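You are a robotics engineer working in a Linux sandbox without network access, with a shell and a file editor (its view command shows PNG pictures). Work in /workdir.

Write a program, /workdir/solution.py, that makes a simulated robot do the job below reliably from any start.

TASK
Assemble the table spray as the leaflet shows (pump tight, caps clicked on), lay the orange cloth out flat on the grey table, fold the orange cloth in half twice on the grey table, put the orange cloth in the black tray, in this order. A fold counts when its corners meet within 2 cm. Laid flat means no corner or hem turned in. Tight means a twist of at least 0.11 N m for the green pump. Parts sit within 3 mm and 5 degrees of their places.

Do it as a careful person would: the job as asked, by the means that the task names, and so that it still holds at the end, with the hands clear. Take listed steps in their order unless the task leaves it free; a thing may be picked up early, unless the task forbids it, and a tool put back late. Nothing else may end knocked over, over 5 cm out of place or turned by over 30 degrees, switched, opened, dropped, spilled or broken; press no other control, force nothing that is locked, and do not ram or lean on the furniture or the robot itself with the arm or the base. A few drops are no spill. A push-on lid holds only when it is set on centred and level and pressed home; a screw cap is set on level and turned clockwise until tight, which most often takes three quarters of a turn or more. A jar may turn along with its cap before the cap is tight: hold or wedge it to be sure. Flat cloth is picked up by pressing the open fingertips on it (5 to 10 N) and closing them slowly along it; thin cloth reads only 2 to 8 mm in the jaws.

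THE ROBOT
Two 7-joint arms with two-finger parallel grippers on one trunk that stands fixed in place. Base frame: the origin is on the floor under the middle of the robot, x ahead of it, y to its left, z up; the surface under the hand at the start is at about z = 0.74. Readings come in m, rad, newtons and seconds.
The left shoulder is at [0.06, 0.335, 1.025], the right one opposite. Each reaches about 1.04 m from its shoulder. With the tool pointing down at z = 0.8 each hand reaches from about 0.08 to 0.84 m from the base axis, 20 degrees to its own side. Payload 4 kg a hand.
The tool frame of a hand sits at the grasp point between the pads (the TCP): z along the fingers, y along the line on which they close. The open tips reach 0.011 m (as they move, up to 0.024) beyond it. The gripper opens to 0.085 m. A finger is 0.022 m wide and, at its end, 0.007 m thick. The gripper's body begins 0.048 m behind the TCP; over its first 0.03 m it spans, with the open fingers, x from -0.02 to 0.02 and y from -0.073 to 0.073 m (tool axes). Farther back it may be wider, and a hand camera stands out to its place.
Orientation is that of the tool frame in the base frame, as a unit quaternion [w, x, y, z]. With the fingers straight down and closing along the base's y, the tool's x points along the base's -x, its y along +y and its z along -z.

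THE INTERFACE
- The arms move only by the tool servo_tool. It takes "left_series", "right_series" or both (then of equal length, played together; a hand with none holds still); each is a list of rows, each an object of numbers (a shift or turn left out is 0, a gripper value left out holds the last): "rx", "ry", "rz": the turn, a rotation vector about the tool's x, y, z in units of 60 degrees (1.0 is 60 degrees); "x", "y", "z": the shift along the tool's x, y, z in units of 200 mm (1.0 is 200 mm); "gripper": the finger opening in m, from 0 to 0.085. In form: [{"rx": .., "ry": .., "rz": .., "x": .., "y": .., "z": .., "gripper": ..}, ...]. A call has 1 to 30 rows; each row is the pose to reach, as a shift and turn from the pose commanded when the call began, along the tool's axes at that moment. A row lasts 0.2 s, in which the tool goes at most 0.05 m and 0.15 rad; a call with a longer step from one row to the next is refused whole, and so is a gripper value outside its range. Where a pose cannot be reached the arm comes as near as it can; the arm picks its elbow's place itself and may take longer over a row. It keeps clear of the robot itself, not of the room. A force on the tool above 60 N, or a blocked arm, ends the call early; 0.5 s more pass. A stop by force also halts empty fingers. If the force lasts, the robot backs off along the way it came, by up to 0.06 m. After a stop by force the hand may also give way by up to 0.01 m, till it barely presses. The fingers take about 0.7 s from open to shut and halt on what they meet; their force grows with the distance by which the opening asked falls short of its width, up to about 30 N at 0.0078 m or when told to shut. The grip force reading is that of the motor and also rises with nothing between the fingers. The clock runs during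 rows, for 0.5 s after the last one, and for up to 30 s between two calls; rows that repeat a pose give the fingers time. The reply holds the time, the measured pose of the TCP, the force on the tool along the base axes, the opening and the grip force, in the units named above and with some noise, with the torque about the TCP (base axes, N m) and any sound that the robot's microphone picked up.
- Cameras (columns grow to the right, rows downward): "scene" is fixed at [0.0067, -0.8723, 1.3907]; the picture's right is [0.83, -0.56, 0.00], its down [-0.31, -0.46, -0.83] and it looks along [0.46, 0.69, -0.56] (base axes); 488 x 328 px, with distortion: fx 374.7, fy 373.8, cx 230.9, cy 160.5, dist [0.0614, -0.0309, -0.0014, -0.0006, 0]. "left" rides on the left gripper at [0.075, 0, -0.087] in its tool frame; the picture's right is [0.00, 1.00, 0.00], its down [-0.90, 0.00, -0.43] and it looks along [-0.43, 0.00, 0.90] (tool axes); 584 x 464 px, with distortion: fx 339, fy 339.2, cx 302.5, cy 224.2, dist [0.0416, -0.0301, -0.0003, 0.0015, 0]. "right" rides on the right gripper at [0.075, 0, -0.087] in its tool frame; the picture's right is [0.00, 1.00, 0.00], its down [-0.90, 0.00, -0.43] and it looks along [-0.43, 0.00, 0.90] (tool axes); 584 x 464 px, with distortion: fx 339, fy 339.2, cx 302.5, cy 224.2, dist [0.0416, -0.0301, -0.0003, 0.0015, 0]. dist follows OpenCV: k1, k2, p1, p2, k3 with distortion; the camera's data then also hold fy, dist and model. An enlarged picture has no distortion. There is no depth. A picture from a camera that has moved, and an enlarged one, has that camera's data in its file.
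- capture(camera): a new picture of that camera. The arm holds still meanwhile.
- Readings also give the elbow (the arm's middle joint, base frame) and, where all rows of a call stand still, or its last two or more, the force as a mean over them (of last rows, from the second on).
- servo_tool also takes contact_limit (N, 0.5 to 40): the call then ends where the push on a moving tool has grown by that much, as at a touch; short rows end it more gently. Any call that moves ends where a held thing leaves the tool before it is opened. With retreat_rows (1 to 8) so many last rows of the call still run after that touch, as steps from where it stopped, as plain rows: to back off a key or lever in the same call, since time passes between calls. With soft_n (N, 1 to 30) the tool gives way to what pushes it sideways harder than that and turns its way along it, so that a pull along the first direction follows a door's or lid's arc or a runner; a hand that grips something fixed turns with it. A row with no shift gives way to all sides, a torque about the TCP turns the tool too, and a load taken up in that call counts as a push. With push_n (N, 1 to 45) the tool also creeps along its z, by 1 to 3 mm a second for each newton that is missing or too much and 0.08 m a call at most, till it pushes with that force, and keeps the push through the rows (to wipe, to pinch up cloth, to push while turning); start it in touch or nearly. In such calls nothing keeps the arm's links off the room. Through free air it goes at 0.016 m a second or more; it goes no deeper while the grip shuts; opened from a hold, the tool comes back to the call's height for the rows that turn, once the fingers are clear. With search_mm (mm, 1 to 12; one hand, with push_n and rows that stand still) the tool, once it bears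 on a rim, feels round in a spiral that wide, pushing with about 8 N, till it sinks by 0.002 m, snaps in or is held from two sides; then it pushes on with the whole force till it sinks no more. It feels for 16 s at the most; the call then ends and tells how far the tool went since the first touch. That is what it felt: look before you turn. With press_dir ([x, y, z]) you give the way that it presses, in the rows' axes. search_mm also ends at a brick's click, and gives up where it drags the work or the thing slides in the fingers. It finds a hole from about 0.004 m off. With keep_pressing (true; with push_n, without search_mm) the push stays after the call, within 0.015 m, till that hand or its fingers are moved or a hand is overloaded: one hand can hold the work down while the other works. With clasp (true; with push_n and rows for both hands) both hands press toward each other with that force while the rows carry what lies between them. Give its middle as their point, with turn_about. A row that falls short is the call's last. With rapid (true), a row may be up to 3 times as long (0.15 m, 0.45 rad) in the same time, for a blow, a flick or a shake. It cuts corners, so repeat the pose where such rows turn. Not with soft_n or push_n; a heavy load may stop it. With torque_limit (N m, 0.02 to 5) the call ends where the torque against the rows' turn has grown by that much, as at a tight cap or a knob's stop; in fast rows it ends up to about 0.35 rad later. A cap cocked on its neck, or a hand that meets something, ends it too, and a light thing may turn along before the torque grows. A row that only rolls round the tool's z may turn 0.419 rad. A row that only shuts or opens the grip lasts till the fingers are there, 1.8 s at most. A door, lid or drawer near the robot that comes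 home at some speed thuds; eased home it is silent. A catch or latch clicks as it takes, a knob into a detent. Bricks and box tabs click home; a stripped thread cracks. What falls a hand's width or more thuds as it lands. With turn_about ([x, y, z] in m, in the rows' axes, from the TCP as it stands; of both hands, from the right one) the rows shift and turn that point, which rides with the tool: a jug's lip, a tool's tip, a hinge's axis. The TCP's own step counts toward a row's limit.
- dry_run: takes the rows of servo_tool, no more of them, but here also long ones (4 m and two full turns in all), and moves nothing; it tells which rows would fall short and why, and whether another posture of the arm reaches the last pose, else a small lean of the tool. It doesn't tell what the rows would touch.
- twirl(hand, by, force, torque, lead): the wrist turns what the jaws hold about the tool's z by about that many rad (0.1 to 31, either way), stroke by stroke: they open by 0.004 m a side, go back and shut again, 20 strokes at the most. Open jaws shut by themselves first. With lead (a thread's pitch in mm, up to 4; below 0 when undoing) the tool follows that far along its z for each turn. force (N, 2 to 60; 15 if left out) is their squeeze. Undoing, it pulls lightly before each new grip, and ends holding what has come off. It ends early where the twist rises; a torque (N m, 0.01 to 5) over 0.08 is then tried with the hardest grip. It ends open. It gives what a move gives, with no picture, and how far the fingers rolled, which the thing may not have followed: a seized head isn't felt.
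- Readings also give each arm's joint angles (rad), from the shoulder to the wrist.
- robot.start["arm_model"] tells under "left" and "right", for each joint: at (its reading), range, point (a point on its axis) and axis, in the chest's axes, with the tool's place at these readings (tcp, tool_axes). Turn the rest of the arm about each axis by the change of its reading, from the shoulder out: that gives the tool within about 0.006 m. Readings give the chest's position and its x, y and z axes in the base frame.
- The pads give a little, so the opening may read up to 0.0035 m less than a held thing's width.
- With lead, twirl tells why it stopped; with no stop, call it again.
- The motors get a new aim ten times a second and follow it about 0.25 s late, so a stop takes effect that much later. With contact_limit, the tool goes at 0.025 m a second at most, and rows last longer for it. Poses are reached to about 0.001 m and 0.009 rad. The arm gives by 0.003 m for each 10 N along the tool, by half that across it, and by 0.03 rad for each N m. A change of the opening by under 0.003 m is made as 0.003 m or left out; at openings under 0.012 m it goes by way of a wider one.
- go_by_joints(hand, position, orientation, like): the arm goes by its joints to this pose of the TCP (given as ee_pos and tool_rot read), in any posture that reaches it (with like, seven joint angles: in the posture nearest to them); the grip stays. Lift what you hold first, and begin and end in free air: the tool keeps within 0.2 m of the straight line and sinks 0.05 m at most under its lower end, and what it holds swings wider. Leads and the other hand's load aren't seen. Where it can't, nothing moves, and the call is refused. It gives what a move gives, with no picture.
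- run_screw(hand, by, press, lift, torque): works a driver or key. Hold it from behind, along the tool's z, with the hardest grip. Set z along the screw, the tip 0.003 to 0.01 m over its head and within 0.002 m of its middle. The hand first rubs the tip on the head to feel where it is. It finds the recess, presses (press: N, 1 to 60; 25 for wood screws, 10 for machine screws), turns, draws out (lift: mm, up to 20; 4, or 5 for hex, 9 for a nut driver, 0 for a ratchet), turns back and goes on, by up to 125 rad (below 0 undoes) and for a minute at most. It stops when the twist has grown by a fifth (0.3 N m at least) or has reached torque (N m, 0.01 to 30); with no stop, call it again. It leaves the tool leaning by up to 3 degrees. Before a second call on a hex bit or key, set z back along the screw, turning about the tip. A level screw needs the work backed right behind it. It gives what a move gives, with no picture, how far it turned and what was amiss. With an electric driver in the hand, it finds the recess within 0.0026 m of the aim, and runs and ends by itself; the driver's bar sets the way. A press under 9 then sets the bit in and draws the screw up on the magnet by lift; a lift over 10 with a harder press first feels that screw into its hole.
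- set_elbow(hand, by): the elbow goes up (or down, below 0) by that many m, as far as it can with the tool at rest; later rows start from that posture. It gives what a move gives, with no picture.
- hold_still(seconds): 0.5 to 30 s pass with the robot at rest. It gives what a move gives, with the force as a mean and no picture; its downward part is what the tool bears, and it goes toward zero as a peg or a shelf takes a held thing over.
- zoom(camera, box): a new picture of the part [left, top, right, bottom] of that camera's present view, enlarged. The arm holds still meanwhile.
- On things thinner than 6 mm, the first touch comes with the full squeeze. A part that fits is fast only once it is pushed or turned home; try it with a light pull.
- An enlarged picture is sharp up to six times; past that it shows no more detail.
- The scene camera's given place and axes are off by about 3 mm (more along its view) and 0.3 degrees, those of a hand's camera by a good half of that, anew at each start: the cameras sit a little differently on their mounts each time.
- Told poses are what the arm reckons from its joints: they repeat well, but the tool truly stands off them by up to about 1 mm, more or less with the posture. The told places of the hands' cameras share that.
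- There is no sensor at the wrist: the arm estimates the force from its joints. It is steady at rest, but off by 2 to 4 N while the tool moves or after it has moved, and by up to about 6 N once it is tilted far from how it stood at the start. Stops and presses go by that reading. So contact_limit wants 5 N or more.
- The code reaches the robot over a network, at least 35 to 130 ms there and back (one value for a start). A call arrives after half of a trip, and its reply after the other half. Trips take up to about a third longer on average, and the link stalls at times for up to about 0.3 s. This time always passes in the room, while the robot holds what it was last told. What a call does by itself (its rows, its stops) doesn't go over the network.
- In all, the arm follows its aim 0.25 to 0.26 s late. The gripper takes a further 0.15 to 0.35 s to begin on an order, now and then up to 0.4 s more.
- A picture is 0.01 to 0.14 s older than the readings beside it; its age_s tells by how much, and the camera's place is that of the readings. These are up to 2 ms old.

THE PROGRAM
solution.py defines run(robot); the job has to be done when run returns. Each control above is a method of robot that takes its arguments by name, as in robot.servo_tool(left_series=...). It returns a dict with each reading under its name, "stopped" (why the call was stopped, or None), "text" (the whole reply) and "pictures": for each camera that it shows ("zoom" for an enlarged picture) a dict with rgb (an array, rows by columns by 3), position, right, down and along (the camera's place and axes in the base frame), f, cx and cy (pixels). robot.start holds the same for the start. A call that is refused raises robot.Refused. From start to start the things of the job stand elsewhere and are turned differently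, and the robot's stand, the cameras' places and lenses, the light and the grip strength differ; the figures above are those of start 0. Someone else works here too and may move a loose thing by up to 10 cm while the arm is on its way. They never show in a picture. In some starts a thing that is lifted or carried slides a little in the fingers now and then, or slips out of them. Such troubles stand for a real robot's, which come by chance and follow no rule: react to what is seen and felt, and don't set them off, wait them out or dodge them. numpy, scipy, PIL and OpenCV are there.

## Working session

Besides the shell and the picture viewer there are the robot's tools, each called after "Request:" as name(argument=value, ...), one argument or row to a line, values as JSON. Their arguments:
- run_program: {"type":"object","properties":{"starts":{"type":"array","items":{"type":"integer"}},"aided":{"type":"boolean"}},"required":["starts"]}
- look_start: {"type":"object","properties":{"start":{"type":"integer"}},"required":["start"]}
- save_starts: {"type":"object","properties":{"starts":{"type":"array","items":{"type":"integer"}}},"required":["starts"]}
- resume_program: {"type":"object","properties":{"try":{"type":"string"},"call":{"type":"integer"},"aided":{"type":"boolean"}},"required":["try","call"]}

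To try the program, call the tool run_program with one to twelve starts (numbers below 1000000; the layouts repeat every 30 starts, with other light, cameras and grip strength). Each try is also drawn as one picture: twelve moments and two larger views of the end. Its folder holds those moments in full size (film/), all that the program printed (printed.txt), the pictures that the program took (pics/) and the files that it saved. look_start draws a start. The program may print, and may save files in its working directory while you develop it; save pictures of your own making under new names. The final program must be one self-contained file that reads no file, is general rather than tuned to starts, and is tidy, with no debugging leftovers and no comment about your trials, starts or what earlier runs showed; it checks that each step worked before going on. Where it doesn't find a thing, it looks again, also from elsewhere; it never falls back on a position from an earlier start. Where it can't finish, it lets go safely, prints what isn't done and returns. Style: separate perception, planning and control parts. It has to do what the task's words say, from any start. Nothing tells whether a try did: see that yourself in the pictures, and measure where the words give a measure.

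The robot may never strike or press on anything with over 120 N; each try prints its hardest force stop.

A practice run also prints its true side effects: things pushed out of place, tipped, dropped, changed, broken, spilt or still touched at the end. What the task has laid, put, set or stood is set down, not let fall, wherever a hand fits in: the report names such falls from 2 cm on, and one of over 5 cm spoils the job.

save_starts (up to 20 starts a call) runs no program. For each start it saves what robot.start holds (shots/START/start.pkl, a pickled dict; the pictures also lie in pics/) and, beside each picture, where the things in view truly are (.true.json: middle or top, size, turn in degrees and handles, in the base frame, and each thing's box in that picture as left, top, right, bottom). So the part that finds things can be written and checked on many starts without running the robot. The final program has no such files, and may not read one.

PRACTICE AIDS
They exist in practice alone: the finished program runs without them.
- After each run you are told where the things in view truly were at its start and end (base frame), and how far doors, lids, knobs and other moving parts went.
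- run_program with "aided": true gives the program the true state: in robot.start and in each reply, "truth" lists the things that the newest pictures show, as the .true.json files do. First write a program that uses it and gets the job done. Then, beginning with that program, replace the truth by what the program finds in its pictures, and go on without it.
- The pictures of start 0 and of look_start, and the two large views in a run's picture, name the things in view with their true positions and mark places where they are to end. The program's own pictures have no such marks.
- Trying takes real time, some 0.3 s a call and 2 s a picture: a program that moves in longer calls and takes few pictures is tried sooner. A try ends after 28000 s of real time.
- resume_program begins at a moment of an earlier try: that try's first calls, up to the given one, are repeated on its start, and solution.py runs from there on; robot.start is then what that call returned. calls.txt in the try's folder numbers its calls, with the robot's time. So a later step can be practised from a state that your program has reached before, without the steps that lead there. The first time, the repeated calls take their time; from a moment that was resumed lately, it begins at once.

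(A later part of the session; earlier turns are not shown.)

```bash
cd /workdir && cat src/32_plan_cloth.py src/34_plan_spray.py
```

```text
# ======================================================================================
# Planning: the cloth
# ======================================================================================

HEM_PINCH = 0.04                                  # the opening from which the pads close
HOLD_SPAN = 0.272                                 # between two hands that hold the ends of an edge
LAY_STROKE = 0.32


@dataclass(frozen=True)
class Pinch:
    """Where the pads close on the cloth: square to the line along, which points to the other hand."""
    xy: np.ndarray
    along: np.ndarray

    @property
    def yaws(self):
        return bearing(self.along), bearing(self.along) + 180.0


@dataclass(frozen=True)
class Mat:
    """The free patch of table where the cloth is worked; a stroke that lays it out ends at x = end."""
    end: float
    y: float

    @property
    def centre(self):
        return np.array([self.end + 0.03 - CLOTH_SIDE / 2, self.y])

    def as_block(self):
        return Block(self.centre, 0.0, (CLOTH_SIDE / 2, CLOTH_SIDE / 2), 0.02)


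def fingertips(xy, height, yaw, lean=(0.0, 0.0), opening=0.0):
    return Pose(np.zeros(3), yaw, np.array(lean, float)).placing([0, 0, tip_reach(opening)], at(xy, height))


def stroke(end, way, hanging, drag, yaw, tilt=np.zeros(2), leans=(0.0, 0.0), low=0.012):
    """Poses that lay a hanging cloth down: its hem just touches and is drawn along, and the rest follows it."""
    start = end - way * (hanging + drag)
    marks = ((start, hanging + 0.04, leans[0]), (start, hanging + 0.01, leans[0]),
             (start + way * 0.045, hanging - 0.016, leans[0]), (end - way * drag * 0.55, low + 0.01, leans[1]),
             (end, low, leans[1]))
    return [fingertips(xy, height, yaw, tilt - way * lean) for xy, height, lean in marks]


def lay_stroke(mat, y, yaw, tilt, hanging=0.27):
    poses = stroke(np.array([mat.end, y]), AHEAD, 0.27, LAY_STROKE - 0.27, yaw, tilt, leans=(15.0, 0.0))
    return [pose.raised(hanging - 0.27) for pose in poses[:3]] + poses[3:]


def keeps_wound(side, first, last):
    """Whether the wrist can make the turn from one pose to the other without going round the other way."""
    return abs(wrist_roll(side, last) - wrist_roll(side, first) - (last.yaw - first.yaw)) < 120


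def route_fitness(side, route, opening, solids):
    return fitness(side, route, opening, solids) - (0.0 if keeps_wound(side, route[0], route[-1]) else 1.0)


def best_together(choices, opening, solids):
    """Of each hand's possible routes, those that suit the room and each other best."""
    rated = {side: sorted(((route_fitness(side, route, opening, solids) - 1e-4 * norm(route[0].lean), route)
                           for route in routes), key=lambda option: -option[0])[:4]
             for side, routes in choices.items()}
    if len(rated) == 1:
        return best((score, {side: route}) for side, options in rated.items() for score, route in options)
    return best((min(a, b, pair_gap({"left": left, "right": right}, opening)), {"left": left, "right": right})
                for a, left in rated["left"] for b, right in rated["right"])


def plan_mat(edge, solids):
    """The patch that keeps the cloth and both hands farthest from everything."""
    def rate(mat):
        square = np.array([(x, y) for x in np.linspace(-1, 1, 7) for y in np.linspace(-1, 1, 7)]) * CLOTH_SIDE / 2
        room = min(float(solid.distance(on_table(mat.centre + square, 0.005)).min()) for solid in solids)
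        on_top = mat.centre[0] - CLOTH_SIDE / 2 - edge
        hands = min(max(fitness(side, lay_stroke(mat, mat.y + sign * HOLD_SPAN / 2, yaw, np.zeros(2))[::4],
                                HEM_PINCH, solids) for yaw in (90.0, 270.0)) for side, sign in zip(SIDES, (1, -1)))
        return min(room, on_top, hands + 0.005, 0.02) + 0.1 * (min(room, 0.07) + min(on_top, 0.06) + hands)

    return best((rate(Mat(end, y)), Mat(end, y)) for y in np.arange(-0.3, 0.31, 0.015)
                for end in np.arange(0.0, 0.11, 0.015) + max(edge + 0.275, 0.205 + LAY_STROKE))[1]


def hem_pinch(cloth, index, way):
    """A pinch on the outline a little onward from index, one pad on the table and one well on the cloth."""
    for offset in np.arange(0.013, 0.04, 0.004):
        place = index + way * round(offset / STEP)
        along = unit(cloth.point(place + way * 12) - cloth.point(place - way * 3))
        inward = left_of(along) * way
        if cloth.depth(cloth.point(place) + inward * HEM_PINCH) > 0.006:
            break
    return Pinch(cloth.point(place) + inward * (HEM_PINCH / 2 - 0.003), along)


def hem_run(cloth, corner, way, corners):
    """How far the hem follows the outline from a corner, and whether it ends at the next corner."""
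    bends, count = cloth.bends(0.012), len(cloth.outline)
    for steps in range(8, round(0.33 / STEP)):
        index = (corner + way * steps) % count
        if index in corners:
            return steps * STEP, True
        if not cloth.hem[(index + way * np.arange(4)) % count].any() or bends[index] < -50:
            return steps * STEP, False
    return 0.24, False


def clutter(cloth, pinch):
    """From 0 to 1: how much of other layers' hems shows round a pinch."""
    return min(1.0, np.count_nonzero(np.linalg.norm(cloth.seams - pinch.xy, axis=1) < 0.03) / 40)


def ways_to_hold(cloth):
    """(worth, two pinches, the length of cloth between them), best first: a whole edge, then a corner and as much
    of its edge as shows, then any two places on the outline."""
    corners, holds = cloth.true_corners(), []
    for corner in corners:
        for way in (1, -1):
            run, closed = hem_run(cloth, corner, way, corners)
            for length in np.arange(run, 0.125, -0.025):
                pair = hem_pinch(cloth, corner, way), hem_pinch(cloth, corner + way * round(length / STEP), -way)
                whole_edge = closed and length == run and run > 0.2
                worth = 0.3 + min(length, 0.29) + 0.3 * whole_edge - 0.2 * sum(clutter(cloth, pinch) for pinch in pair)
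                holds.append((worth, pair, HOLD_SPAN if whole_edge else min(length - 0.026, HOLD_SPAN)))
    places = sorted({*corners, *range(0, len(cloth.outline), 20)})
    for first in places:
        for second in places:
            apart = norm(cloth.point(first) - cloth.point(second))
            if 0.13 < apart < 0.26 and 0 < (second - first) % len(cloth.outline) < len(cloth.outline) / 2:
                pair = hem_pinch(cloth, first, 1), hem_pinch(cloth, second, -1)
                hems = cloth.hem[cloth.stretch(first, 0, 0.03)].mean() + cloth.hem[cloth.stretch(second, -0.03, 0)].mean()
                holds.append((0.1 * hems + 0.12 * (first in corners or second in corners) + 0.1 * apart, pair, apart))
    return sorted(holds, key=lambda hold: -hold[0])


def hang_places(mat, span, corner_side):
    """The y of each hand; the one with the corner stays at the mat's side, so that the rest falls onto the mat."""
    middle = mat.y + (HOLD_SPAN - span) / 2 * (1 if corner_side == "left" else -1)
    return {"left": middle + span / 2, "right": middle - span / 2}


@dataclass(frozen=True)
class Lay:
    """Both hands' pinches, their attitudes while the cloth hangs, and the hand that has the corner."""
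    pinches: dict
    hangs: dict
    span: float
    corner_side: str


def plan_lay(cloth, mat, solids, chance, daring):
    """The best hold that the hands can take; daring lets chance favour other ones."""
    holds = [(worth + daring * chance.random(), pair, span) for worth, pair, span in ways_to_hold(cloth)]
    plans = []
    for worth, pair, span in sorted(holds, key=lambda hold: -hold[0])[:24]:
        if plans and worth < best(plans)[0]:
            break
        for hands in (SIDES, SIDES[::-1]):
            places, choices = hang_places(mat, span, hands[0]), {}
            for side, pinch, other in zip(hands, pair, pair[::-1]):
                inward = -LEFTWARD if side == "left" else LEFTWARD
                turn = nearest_turn(bearing(inward) - bearing(pinch.along), 0.0)
                choices[side] = [[fingertips(pinch.xy, 0.0, yaw, unit(other.xy - pinch.xy) * tilt, HEM_PINCH),
                                  *lay_stroke(mat, places[side], yaw + turn, inward * (12.0 if span < 0.2 else 0.0))[::4]]
                                 for yaw in pinch.yaws for tilt in (0.0, 15.0, -15.0)]
            score, routes = best_together(choices, HEM_PINCH, solids)
            swing = abs(nearest_turn(bearing(routes["left"][0].p - routes["right"][0].p), 90.0) - 90.0)
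            if score > -0.004 and swing < 125:
                plans.append((worth + score - AMPLE - swing * 3e-4,
                              Lay({side: routes[side][0] for side in SIDES}, {side: routes[side][-1] for side in SIDES},
                                  span, hands[0])))
    return best(plans)[1]


def plan_shake_out(cloth, mat, solids, chance):
    """One hand takes the top layer alone, if it can near a corner, and draws it out, so that the layers part."""
    corners = cloth.true_corners()
    places = [*chance.permutation(corners)[:int(chance.random() < 0.8) * 4], *chance.permutation(len(cloth.outline))[:20]]
    for index in map(int, places):
        inward = unit(cloth.centre - cloth.point(index))
        pinch = Pinch(cloth.point(index) + inward * 0.042, inward)
        score, routes = best(best_together({side: [[fingertips(pinch.xy, 0.0, yaw + turn, opening=HEM_PINCH),
                                                    fingertips(pinch.xy, 0.3, yaw + turn),
                                                    *lay_stroke(mat, mat.y, yaw + turn, np.zeros(2), 0.32)]
                                                   for yaw in pinch.yaws for turn in (0.0, 45.0, -45.0)]},
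                                           HEM_PINCH, solids) for side in SIDES)
        if score > 0 and cloth.depth(pinch.xy) > 0.015:
            return routes
    return None


@dataclass(frozen=True)
class Knack:
    """How a crease is pinched up and laid down again."""
    opening: float
    press: float
    hanging: float                                # the cloth's length below the fingertips
    drag: float = 0.055
    lean: float = 0.0                             # of the fingers toward the trailing cloth, at the end
    low: float = 0.012
    lead: float = 0.0                             # by which the half that ends underneath is taken longer
    release: float = 0.03
    inset: float = 0.016
    taut: float = 0.0
    speed: float = 0.011


def crease_route(middle, front, end, way, offset, tilt, twist, knack):
    """The route of a hand that holds a crease offset to the left of its middle, as seen toward front: it lifts
    the cloth, turns front into way, and lays it down with the middle at end."""
    turn = nearest_turn(bearing(way) - bearing(front), 0.0)
    start, top = end - way * (knack.hanging + knack.drag), knack.hanging + 0.04

    def hand(xy, height, share, opening=0.0):
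        ahead = heading(bearing(front) + turn * share)
        aside = left_of(ahead) * np.sign(offset)
        return fingertips(xy + aside * (abs(offset) + knack.taut * (height > 0)), height,
                          bearing(front) + turn * share + twist, -aside * tilt, opening)

    last = hand(end, 0.0, 1.0)
    return [hand(middle, 0.0, 0.0, knack.opening), hand(middle, 0.03, 0.0), hand(middle, top, 0.0),
            *(hand(middle + (start - middle) * share, top, share) for share in (0.33, 0.67)),
            *stroke(last.p[:2] + last.axes[:2, 2] * tip_reach(0.0), way, knack.hanging, knack.drag, last.yaw, last.lean,
                    (knack.lean / 2, knack.lean), knack.low)]


def plan_fold(middle, length, fronts, mat, solids, knack):
    """(margin, way, routes) for folding the cloth in half across one of the fronts. Both hands pinch up a ridge
    of that length; the crease is laid down toward way, and the half that lay toward front ends underneath."""
    def rate(front, way, spot, sign):
        choices = {side: [crease_route(middle - front * knack.lead / 2, front, spot + way * 0.055, way,
                                       hand * sign * (length / 2 - knack.inset), tilt, twist, knack)
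                          for twist in (90.0, -90.0) for tilt in ((0.0,) if length > 0.2 else (0.0, 10.0, 20.0))]
                   for side, hand in zip(SIDES, (1, -1))}
        margin, routes = best_together(choices, knack.opening, solids)
        return (min(margin, 0.01) - 2e-5 * abs(nearest_turn(bearing(way) - bearing(front), 0.0)) - 0.001 * way[1],
                (margin, way, routes))

    def options(spot):
        for front in fronts:
            for way in (heading(angle) for angle in ((0, 180) if length > 0.2 else range(0, 360, 45))):
                for sign in (1, -1):
                    if way @ front > -0.3 and min(left_of(front)[1] * sign, left_of(way)[1] * sign) > -0.4:
                        yield rate(front, way, spot, sign)

    return best(option for shift in (0.0, 0.04) for option in options(mat.centre + AHEAD * shift))[1]


def plan_stow(spine, outward, depth, goal, ways, floor, solids, knack, aside=0.0, trail=0.0):
    """(margin, way, route) for the right hand, which takes the folded cloth by its spine and lays it round goal."""
    bite = knack.opening - knack.inset

    def rate(way, twist):
        end = goal + way * (depth / 2 - bite - 0.004) + left_of(way) * aside
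        route = crease_route(spine - outward * bite + left_of(outward) * aside, outward, end, way, 0.0, 0.0, twist,
                             replace(knack, hanging=depth - bite + 0.3 * abs(aside)))
        route = [fingertips(spine - outward * (bite - knack.opening / 2) + left_of(outward) * aside, 0.0, route[0].yaw,
                            -outward * knack.lead, knack.opening),
                 route[1], *(pose.raised(0.03) for pose in route[2:6]), *(pose.raised(floor) for pose in route[6:])]
        if trail:
            first, last = route[1], route[-1]
            lifted = first.shifted(np.r_[outward * 0.01, trail - 0.03])
            entry = last.shifted(np.r_[-way * 0.16, 0.0]).at_z(lifted.p[2])
            route = [route[0], first, lifted, entry, *(last.shifted(np.r_[-way * back, 0.0]).at_z(z) for back, z in (
                (0.1, lifted.p[2]), (0.05, lifted.p[2]), (0.012, last.p[2] + 0.008))), last]
        opened = route[-1].shifted(np.r_[way * knack.release / 2, -knack.low])
        margin = min(route_fitness("right", route, 0.0, solids), fitness("right", [route[0], opened], knack.opening, solids))
        return min(margin, 0.004) + 0.001 * way @ outward - 1e-5 * abs(wrist_roll("right", route[0])), (margin, way, route)

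    return best(rate(way, twist) for way in ways for twist in (90.0, -90.0))[1]


def swing_round(held, goals):
    """Routes that raise the cloth and turn the line between the hands, without shortening it much on the way."""
    routes = {side: [] for side in SIDES}
    lines = [poses["left"].p[:2] - poses["right"].p[:2] for poses in (held, goals)]
    angles = nearest_turn(bearing(lines[0]), bearing(lines[1])), bearing(lines[1])
    for share, risen in ((0.0, 0.22), (0.33, 0.58), (0.66, 0.85), (1.0, 1.0)):
        between = {side: held[side].toward(replace(goals[side], yaw=nearest_turn(
            goals[side].yaw, held[side].yaw + angles[1] - angles[0])), share) for side in SIDES}
        middle = (between["left"].p[:2] + between["right"].p[:2]) / 2
        arm = heading(angles[0] + share * (angles[1] - angles[0])) * norm(lines[1]) / 2
        for side, sign in zip(SIDES, (1, -1)):
            z = held[side].p[2] + risen * (goals[side].p[2] - held[side].p[2])
            routes[side].append(replace(between[side], p=np.r_[middle + sign * arm, z]))
    return routes

# ======================================================================================
# Planning: the spray. The right hand holds the bottle from the side, the left one brings the parts.
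# ======================================================================================

SIGHT_RANGE = 0.25                                # from the camera down to a mark that is measured
HOLD_HEIGHT, HOLD_BEYOND = 0.056, 0.012           # the holding hand's TCP over the table; the bottle's axis ahead of it
YAWS = np.arange(0.0, 360.0, 15.0)


def sight_pose(xy, height, yaw):
    return Pose(np.zeros(3), yaw).placing(CAMERA_AT, at(xy, height + SIGHT_RANGE))


def grip_pose(part, xy, underside, yaw, tilt=0.0):
    """The left hand's pose with the upright part in it; a tilt turns the hand about the line on which it closes."""
    pads = at(xy, underside + part.grip - 0.02 + 0.011 * abs(math.sin(math.radians(tilt))))
    return Pose(np.zeros(3), yaw, heading(yaw) * tilt).placing([0, 0, 0.02], pads)


def open_for(part):
    return 2 * part.radius + 0.02


def beside(other, poses, opening):
    """The left hand's margin to the right one, which stands still at other."""
    if other is None:
        return AMPLE
    return min([AMPLE] + [arm_gap({"left": pose, "right": other}, opening) for pose in poses])


def plan_attitude(route, opening, solids, other=None, tilts=(0.0,)):
    """(margin, yaw, tilt) for the left hand, where route gives its poses for a yaw and a tilt."""
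    def rate(yaw, tilt):
        poses = route(yaw, tilt)
        margin = min(fitness("left", poses, opening, solids), beside(other, poses, opening))
        worth = min(margin, 0.02) - 2e-5 * abs(wrist_roll("left", poses[0])) - 0.0012 * abs(tilt)
        return worth, (margin, float(yaw), tilt)

    return best(rate(yaw, tilt) for tilt in tilts for yaw in YAWS)[1]


def plan_pick(part, room, other):
    """(margin, yaw, tilt) for measuring a part, taking it and carrying it to the bottle."""
    xy = room.places[part]
    margin, yaw, tilt = plan_attitude(
        lambda yaw, tilt: [grip_pose(part, xy, part.stands, yaw, tilt), sight_pose(xy, part.stands + part.mark_height, yaw)],
        open_for(part), room.solids([part]), other, (0.0,) if part is PUMP else (0.0, 12.0, -12.0))
    carried = [overhead("left", Pose(at(place, 0.1), yaw)).raised(0.025 - part.grip)
               for place in np.linspace(xy, room.places[BOTTLE], 5)[:-1]]
    return min(margin, beside(other, carried, 2 * part.radius)), yaw, tilt


def plan_fitting(part, room, other, tilt):
    """The yaw for measuring the bottle with the part in hand, and for setting the part on it."""
    def route(yaw, tilt):
        sight = sight_pose(room.places[BOTTLE], BOTTLE.height, yaw)
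        return [grip_pose(part, room.places[BOTTLE], part.seat, yaw, tilt), sight, sight.raised(0.025 - part.grip)]

    return plan_attitude(route, 2 * part.radius + 0.012, room.solids([BOTTLE]), other, (tilt,))[1]


def plan_hold(xy, room):
    """(margin, pose) for the right hand on a bottle at xy, its camera up and its arm far from the loose parts."""
    def rate(azimuth, dip):
        way = heading(azimuth)
        pose = Pose(at(xy - way * HOLD_BEYOND, HOLD_HEIGHT), azimuth + 180.0, way * (90.0 - dip))
        askew = abs(azimuth - bearing(pose.wrist - SHOULDER["right"]) - 8.0)
        margin = min(fitness("right", [pose, pose.raised(0.06), overhead("right", pose)], 0.085, solids),
                     (askew - 30.0) * 0.001)      # a level hand in line with its arm winds the wrist to its stops
        if margin > 0:
            margin = min(margin, max(beside(pose, [grip_pose(RING, xy, RING.seat, azimuth + turn)], 0.04)
                                     for turn in (90.0, 180.0, 270.0)))
        arm = np.linspace(pose.p, pose.wrist, 8)[2:, :2]
        apart = min([0.14] + [np.linalg.norm(arm - place, axis=1).min() for place in room.loose()])
        return min(margin, 0.008) + 0.04 * apart - 1e-4 * dip + 2e-5 * askew, (margin, pose)

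    solids = room.obstacles([BOTTLE])
    return best(rate(azimuth, dip) for azimuth in np.arange(0.0, 161.0, 8.0) for dip in (10.0, 16.0))[1]


def plan_shift(room, worth, count=12):
    """(goal, yaw) for carrying the bottle straight across free table, just off it, to the spot of most worth."""
    start, solids = room.places[BOTTLE], room.obstacles([BOTTLE])
    spots = grid((room.edge + 0.07, -0.1), (0.76, room.left_end - 0.06), 0.025).reshape(-1, 2)
    paths = on_table(np.linspace(start, spots, 30)[1:], 0.005)
    gaps = np.min([solid.distance(paths.reshape(-1, 3)) for solid in solids], axis=0).reshape(paths.shape[:2])
    free = (gaps.min(axis=0) > BOTTLE.radius + np.minimum(0.008, gaps[0].min() - BOTTLE.radius)) & (gaps[-1] > 0.055)
    underside = room.bottle_height - BOTTLE.height
    for spot in sorted(spots[free], key=lambda spot: -worth(spot))[:count]:
        margin, yaw, _ = plan_attitude(
            lambda yaw, _: [grip_pose(BOTTLE, xy, underside, yaw) for xy in np.linspace(start, spot, 4)], 0.06, solids)
        if margin > 0.003:
            yield spot, yaw


def plan_station(room):
    """Where to take the bottle so that the hands have room round it; None if they have that where it stands."""
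    def roomy(xy):
        return min([0.1] + [norm(xy - place) for place in room.loose()])

    start = room.places[BOTTLE]
    if plan_hold(start, room)[0] > 0.004 and roomy(start) > 0.06:
        return None
    return next(((spot, yaw) for spot, yaw in plan_shift(room, lambda spot: roomy(spot) - 0.1 * norm(spot - start), 80)
                 if plan_hold(spot, room)[0] > 0.008), None)
```

```bash
cd /workdir && cat src/40_control.py src/41_survey.py src/42_cloth_work.py
```

```text
# ======================================================================================
# Control
# ======================================================================================

MAX_ROWS = 30
FAST, GENTLE, SLOW = 0.045, 0.025, 0.008          # metres a row
TURN_STEP = 7.5                                   # degrees a row


class Arms:
    """Both arms, their grippers and the cameras."""

    def __init__(self, robot):
        self.robot = robot
        self.state = dict(robot.start)
        self.sounds = []
        self.busy = set()                         # hands that hold something down and must stay

    def call(self, control, **arguments):
        reply = getattr(self.robot, control)(**arguments)
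        self.state.update(reply)
        self.sounds.append(str(reply.get("heard", "")))
        return reply

    # ---- readings

    def pose(self, side):
        """The measured pose, its yaw counted so that it tells how far the wrist is wound up."""
        pose = Pose.from_reading(self.state[side + "_ee_pos"], self.state[side + "_tool_rot"])
        roll = math.degrees(self.state[side + "_joint angles"][6]) * (1 if side == "right" else -1)
        return replace(pose, yaw=nearest_turn(pose.yaw, neutral_yaw(side, pose) + roll))

    def opening(self, side):
        return self.state[side + "_opening"]

    def force(self, side):
        return np.array(self.state[side + "_wrist_force"])

    # ---- motion

    def play(self, tracks, grips=None, **options):
        """Runs through a list of poses for each hand, one a row; grips holds an opening or one for each row."""
        count = len(next(iter(tracks.values())))
        grips = {side: np.broadcast_to(grip, count) for side, grip in (grips or {}).items()}
        for first in range(0, count, MAX_ROWS):
            series = {}
            for side, track in tracks.items():
                rows = self._rows(self.pose(side), track[first:first + MAX_ROWS])
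                for row, grip in zip(rows, grips[side][first:] if side in grips else ()):
                    row["gripper"] = float(grip)
                series[side + "_series"] = rows
            reply = self.call("servo_tool", **series, **options)
            if reply["stopped"] or any("out of reach" in key for key in reply):
                break
        return reply

    @staticmethod
    def _rows(origin, poses):
        """Rows from origin through the poses; a step that is too long is cut down to what a row allows."""
        back, rows = origin.axes.T, []
        shift, turn = np.zeros(3), Rotation.identity()
        for pose in poses:
            step = back @ (pose.p - origin.p) - shift
            twist = (turn.inv() * Rotation.from_matrix(back @ pose.axes)).as_rotvec()
            shift = shift + step * min(1.0, 0.049 / max(norm(step), 1e-9))
            turn = turn * Rotation.from_rotvec(twist * min(1.0, 0.147 / max(norm(twist), 1e-9)))
            values = [*(shift / 0.2), *(turn.as_rotvec(degrees=True) / 60.0)]
            rows.append(dict(zip(("x", "y", "z", "rx", "ry", "rz"), map(float, values))))
        return rows

    def tracks(self, routes, speed, wound=False):
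        """Poses, one a row, that take each hand through its waypoints, the hands in step."""
        last = {side: self.pose(side) for side in routes}
        tracks = {side: [] for side in routes}
        for waypoints in zip(*routes.values()):
            goals = dict(zip(routes, waypoints))
            if not wound:
                goals = {side: replace(goal, yaw=neutral_yaw(side, goal) + wrist_roll(side, goal))
                         for side, goal in goals.items()}
            rows = max(max(norm(goal.p - last[side].p) / speed,
                           math.hypot(goal.yaw - last[side].yaw, norm(goal.lean - last[side].lean)) / TURN_STEP)
                       for side, goal in goals.items())
            rows = math.ceil(rows) if rows > 0.1 or not any(tracks.values()) else 0
            for side, goal in goals.items():
                tracks[side] += [last[side].toward(goal, (k + 1) / rows) for k in range(rows)]
            last = goals
        return tracks

    def move_all(self, routes, speed=FAST, grips=None, rest=0, **options):
        tracks = self.tracks(routes, speed)
        return self.play({side: track + track[-1:] * rest for side, track in tracks.items()}, grips, **options)

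    def move(self, side, *waypoints, speed=FAST, grip=None, rest=0, **options):
        return self.move_all({side: waypoints}, speed, None if grip is None else {side: grip}, rest, **options)

    def miss(self, side, goal):
        return norm(self.pose(side).p - goal.p)

    def settle(self, side, goal, within=0.0004):
        """Corrects the last fraction of a millimetre."""
        for _ in range(3):
            if self.miss(side, goal) < within:
                break
            self.move(side, goal, speed=SLOW, rest=1)

    def stand(self, sides, grips, **options):
        """Rows without motion, one for each opening in grips."""
        return self.call("servo_tool", **{side + "_series": [{"gripper": float(grip)} for grip in grips]
                                          for side in sides}, **options)

    def grip(self, side, opening):
        self.stand([side], [opening])
        return self.opening(side)

    # ---- travel

    def raise_elbow(self, side):
        if self.state[side + "_elbow"][2] < elbow_place(side, self.pose(side))[2] - 0.004:
            self.call("set_elbow", hand=side, by=0.3)

    def go(self, poses, grip=None):
        """Takes hands to poses by way of a height that clears what stands on the table. Idle hands are parked first;
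        two that work together keep their elbows up, out of each other's way."""
        idle = {side: parked(side) for side in SIDES
                if side not in poses and side not in self.busy and self.miss(side, parked(side)) > 0.02}
        for goals in filter(None, (idle, poses)):
            routes = {side: [overhead(side, self.pose(side)), overhead(side, goal), goal] for side, goal in goals.items()}
            grips = {side: grip for side in goals if side in poses and grip is not None}
            if len(poses) == 2 and min(pose.p[2] for pose in poses.values()) < TRAVEL_Z - 0.1:
                self.move_all({side: route[:2] for side, route in routes.items()}, grips=grips)
                for side in SIDES:
                    self.raise_elbow(side)
                routes = {side: route[1:] for side, route in routes.items()}
            self.move_all(routes, grips=grips)

    def go_alone(self, side, pose, grip=None):
        self.go({side: pose}, grip)

    # ---- pictures

    def capture(self, side):
        return View(self.call("capture", camera=side)["pictures"][side])

    def zoom(self, side, view, points, margin):
        """An enlarged picture of the part of the present view that holds the points."""
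        return View(self.call("zoom", camera=side, box=view.box_round(points, margin))["pictures"]["zoom"], view.grey)
VIEW_SHIFTS = ((0.0, 0.0), (-0.06, 0.05), (0.04, 0.1))


def mirrored(pose):
    """The left hand's pose, and its like for the right hand."""
    return {"left": [pose], "right": [replace(pose, p=pose.p * [1, -1, 1])]}


def look_ahead(arms):
    """Finds the leaflet in pairs of pictures taken a little apart."""
    for x, z, lean in ((0.42, 1.08, 30.0), (0.46, 1.12, 20.0), (0.36, 1.05, 40.0)):
        views = []
        for y in (0.12, 0.24):
            arms.move_all(mirrored(Pose(np.array([x, y, z]), 0.0, AHEAD * lean)))
            views.append([arms.capture(side) for side in SIDES])
        leaflet = find_leaflet(np.vstack([stereo_points(*pair) for pair in zip(*views)]))
        if leaflet is not None:
            return leaflet
    raise Trouble("the leaflet is nowhere to be seen")


def look_down(arms, sides, shift=(0.0, 0.0)):
    """Pictures of each hand's half of the table."""
    views = {side: [] for side in sides}
    for spot in ((0.58, 0.36), (0.40, 0.38), (0.48, 0.16)):
        routes = mirrored(Pose(np.zeros(3), 180.0, AHEAD * 20).placing(CAMERA_AT, at(np.add(spot, shift), 0.44)))
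        arms.go({side: routes[side][0] for side in sides})
        for side in sides:
            views[side].append(arms.capture(side))
    return views


def note_part(room, views, part, mark=None, height=None, ruled_out=()):
    """Notes where the part, or the mark on top of it, shows most clearly; tells whether that is clear enough."""
    solids = [room.leaflet] + [Post(xy, 0.02, 0.0) for xy in ruled_out]
    clearness, xy = find_part(views, mark or part, (room.edge, -0.12), (0.8, 0.62), solids, height)
    if clearness > CLEAR_MARK:
        room.note(part, xy)
    return clearness > CLEAR_MARK


def survey(arms):
    leaflet = look_ahead(arms)
    for shift in VIEW_SHIFTS:
        views = look_down(arms, SIDES, shift)
        every = views["left"] + views["right"]
        room = Room(find_edge(every, AHEAD, 0.1, 0.5), -(find_edge(every, -LEFTWARD, -0.75, -0.4) or -0.65), leaflet)
        clearness, room.tray = best(find_tray(view) for view in views["right"])
        room.cloth = best((cloth.whole + cloth.area, cloth) for cloth in map(find_cloth, every) if cloth is not None)[1]
        if room.edge and room.cloth and clearness > CLEAR_TRAY and all(note_part(room, views["left"], part) for part in PARTS):
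            return room
    raise Trouble("not all of the job's things are to be seen")


FIRST_FOLD = Knack(opening=0.055, press=10.0, hanging=0.125, lead=0.003)
SECOND_FOLD = Knack(opening=0.055, press=11.0, hanging=0.125, lead=0.008)
STOWING = Knack(opening=0.04, press=7.0, hanging=0.11, drag=0.025, low=0.008, inset=0.006, release=0.04, lead=0.0, speed=0.008)


class ClothWork:
    """Lays the cloth flat, folds it twice and puts it in the tray."""

    def __init__(self, arms, room, mat):
        self.arms, self.room, self.mat = arms, room, mat
        self.place = room.cloth.centre
        self.solids = [replace(solid, hollow=True) if solid is room.tray else solid for solid in room.solids()]
        self.chance = np.random.default_rng(0)

    def look(self, height=0.5, level=0.004):
        """The whole cloth, from straight above."""
        for spot in [self.place] + [self.place + 0.15 * heading(angle) for angle in (0, 90, 180, 270)]:
            for _ in range(3):
                side, pose = plan_view(spot, height, self.solids)
                self.arms.go_alone(side, pose, 0.085)
                view = self.arms.capture(side)
                cloth = find_cloth(view, level)
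                if cloth is None:
                    break
                if cloth.whole and norm(cloth.centre - spot) < 0.05:
                    close = find_cloth(self.arms.zoom(side, view, on_table(cloth.outline), 14), level)
                    cloth = close if close is not None and close.whole else cloth
                    break
                spot, height = cloth.centre, height if cloth.whole else 0.55
            if cloth is not None:
                self.place, self.room.cloth = cloth.centre, cloth
                return cloth
        raise Trouble("the cloth is nowhere to be seen")

    def press_on(self, poses, opening, press):
        arms = self.arms
        arms.go(poses={side: pose.raised(0.05) for side, pose in poses.items()}, grip=opening)
        arms.move_all({side: [pose.raised(0.01)] for side, pose in poses.items()}, speed=0.012)
        arms.stand(poses, [opening] * 7, push_n=press)

    def pinch(self, poses, opening, press):
        """Presses the open pads on the cloth and closes them along it; tells whether each hand has some."""
        self.press_on(poses, opening, press)
        self.arms.stand(poses, [*np.linspace(opening, 0.013, 4)[1:], 0, 0], push_n=press)
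        self.arms.move_all({side: [self.arms.pose(side).raised(0.012)] for side in poses}, speed=0.006)
        return self.holding(poses)

    def holding(self, sides):
        return all(self.arms.opening(side) > 0.0007 for side in sides)

    def let_go(self, sides, opening):
        arms = self.arms
        arms.stand(sides, [opening])
        backed = {side: arms.pose(side).shifted(-0.035 * arms.pose(side).axes[:, 2]) for side in sides}
        arms.move_all({side: [pose, pose.raised(0.06)] for side, pose in backed.items()}, speed=0.015)
        MARK("free")

    def stretch(self, hang, span, most):
        """Moves the hands apart until the cloth between them is taut; gives their distance then."""
        arms = self.arms
        for _ in range(3):
            arms.move_all(hang(most), speed=0.004, contact_limit=5)
            line = arms.pose("left").p - arms.pose("right").p
            span = min(most, span + norm(line) - norm(hang(span)["left"][0].p - hang(span)["right"][0].p))
            if (arms.force("right") - arms.force("left")) @ unit(line) > 3.0 or span > most - 0.004:
                break
        return span - 0.004

    def lay(self, plan):
        """Lifts the cloth by two places, lets it hang and draws it down onto the mat."""
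        arms, mat = self.arms, self.mat
        if not self.pinch(plan.pinches, HEM_PINCH, 7):
            return self.let_go(SIDES, 0.055)
        held = {side: arms.pose(side) for side in SIDES}
        line = held["left"].p[:2] - held["right"].p[:2]
        slack = max(min(norm(line), plan.span) - 0.015, 0.11)

        def hang(span):
            return {side: [fingertips([mat.end - LAY_STROKE + 0.08, y], 0.34, plan.hangs[side].yaw, plan.hangs[side].lean)]
                    for side, y in hang_places(mat, plan.span, plan.corner_side).items()
                    for y in [y + (span - plan.span) / 2 * (1 if side == "left" else -1)]}

        arms.move_all(swing_round(held, {side: poses[0] for side, poses in hang(slack).items()}), speed=0.03)
        span = self.stretch(hang, slack, min(plan.span + 0.06, 0.29))
        log("SPAN", mm(plan.span), mm(span))
        hanging = 0.27 + 0.35 * max(0.0, HOLD_SPAN - span)
        strokes = {side: lay_stroke(mat, y, plan.hangs[side].yaw, plan.hangs[side].lean, hanging)
                   for side, y in hang_places(mat, span, plan.corner_side).items()}
        self.draw_down(strokes, 0.016)
        self.let_go(SIDES, 0.055)
        self.place = mat.centre + AHEAD * 0.02

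    def draw_down(self, routes, speed):
        """Runs the routes, with a rest for the cloth to hang still before their last poses."""
        self.arms.move_all({side: route[:-4] for side, route in routes.items()}, speed=0.016, rest=2)
        MARK("hang")
        self.arms.move_all({side: route[-4:] for side, route in routes.items()}, speed=speed)
        MARK("down")

    def lift_and_lay(self, routes, opening, press, release, speed):
        held = self.pinch({side: route[0] for side, route in routes.items()}, opening, press)
        MARK("pinched")
        if held:
            self.draw_down({side: route[1:] for side, route in routes.items()}, speed)
            self.place = self.mat.centre
        self.let_go(list(routes), release)

    def shake_out(self, cloth):
        routes = plan_shake_out(cloth, self.mat, self.solids, self.chance)
        if routes is None:
            raise Trouble("the cloth is out of reach")
        self.lift_and_lay(routes, HEM_PINCH, 5, 0.055, 0.02)

    def flatten(self):
        """Lays the cloth out again and again until it is flat; when that brings nothing, shakes it out."""
        stale, largest = 0, 0.0
        for _ in range(16):
            cloth = self.look()
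            SEEN("lay", cloth)
            if lies_flat(cloth):
                return cloth
            stale, largest = 0 if cloth.area > largest + 0.004 else stale + 1, max(largest, cloth.area)
            plan = plan_lay(cloth, self.mat, self.solids, self.chance, 0.15 * stale) if stale < 3 else None
            if plan is None:
                self.shake_out(cloth)
                stale, largest = 0, 0.0
            else:
                self.lay(plan)
        raise Trouble("the cloth does not come to lie flat")

    def fold(self, cloth, across, knack):
        """Halves the cloth's extent along across; gives the way that the new crease faces."""
        corners = cloth.quadrangle()[0]
        ends = [side_toward(corners, sign * left_of(across))[0] for sign in (1, -1)]
        front = -left_of(unit(ends[0] - ends[1]))
        margin, way, routes = plan_fold(np.mean(ends, axis=0), norm(ends[0] - ends[1]), FRONTS(front), self.mat,
                                        self.solids, knack)
        log("FOLDPLAN", mm(margin), way, [np.round(r[0].lean) for r in routes.values()])
        if margin < -0.003:
            return None
        self.lift_and_lay(routes, knack.opening, knack.press, knack.release, knack.speed)
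        return way

    def scoop(self, way, openings, press):
        """Changes the opening while the pad that is farther from way stays where it presses the cloth down."""
        pose, first = self.arms.pose("right"), self.arms.opening("right")
        track = [pose.shifted(np.r_[way, 0.0] * ADV[0] * (max(opening, 0.008) - max(first, 0.008)) / 2) for opening in openings]
        self.arms.play({"right": track}, {"right": openings}, **({"push_n": press} if press else {}))

    def stow(self, cloth, spine_way, goal, ways, floor, knack, aside=0.0, trail=0.0):
        arms = self.arms
        spine, outward, depth = side_toward(cloth.quadrangle()[0], spine_way)
        margin, way, route = plan_stow(spine, outward, depth, goal, ways, floor, self.solids, knack, aside, trail)
        log("STOWPLAN", mm(margin), way, mm(depth))
        if margin < -0.003:
            return None
        self.press_on({"right": route[0]}, knack.opening, knack.press)
        self.scoop(outward, [*np.arange(knack.opening, 0.012, -0.004)[1:], 0.0, 0.0, 0.0, 0.0], knack.press)
        MARK("pinched")
        self.draw_down({"right": route[1:]}, knack.speed)
        if RELPRESS[0]:
            arms.stand(["right"], [0.0] * 5, push_n=RELPRESS[0])
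        self.scoop(way, [*np.arange(0.013, knack.release, 0.004), knack.release, knack.release], RELPRESS[0])
        MARK("opened")
        self.let_go(["right"], knack.release)
        self.place = goal
        return way
```

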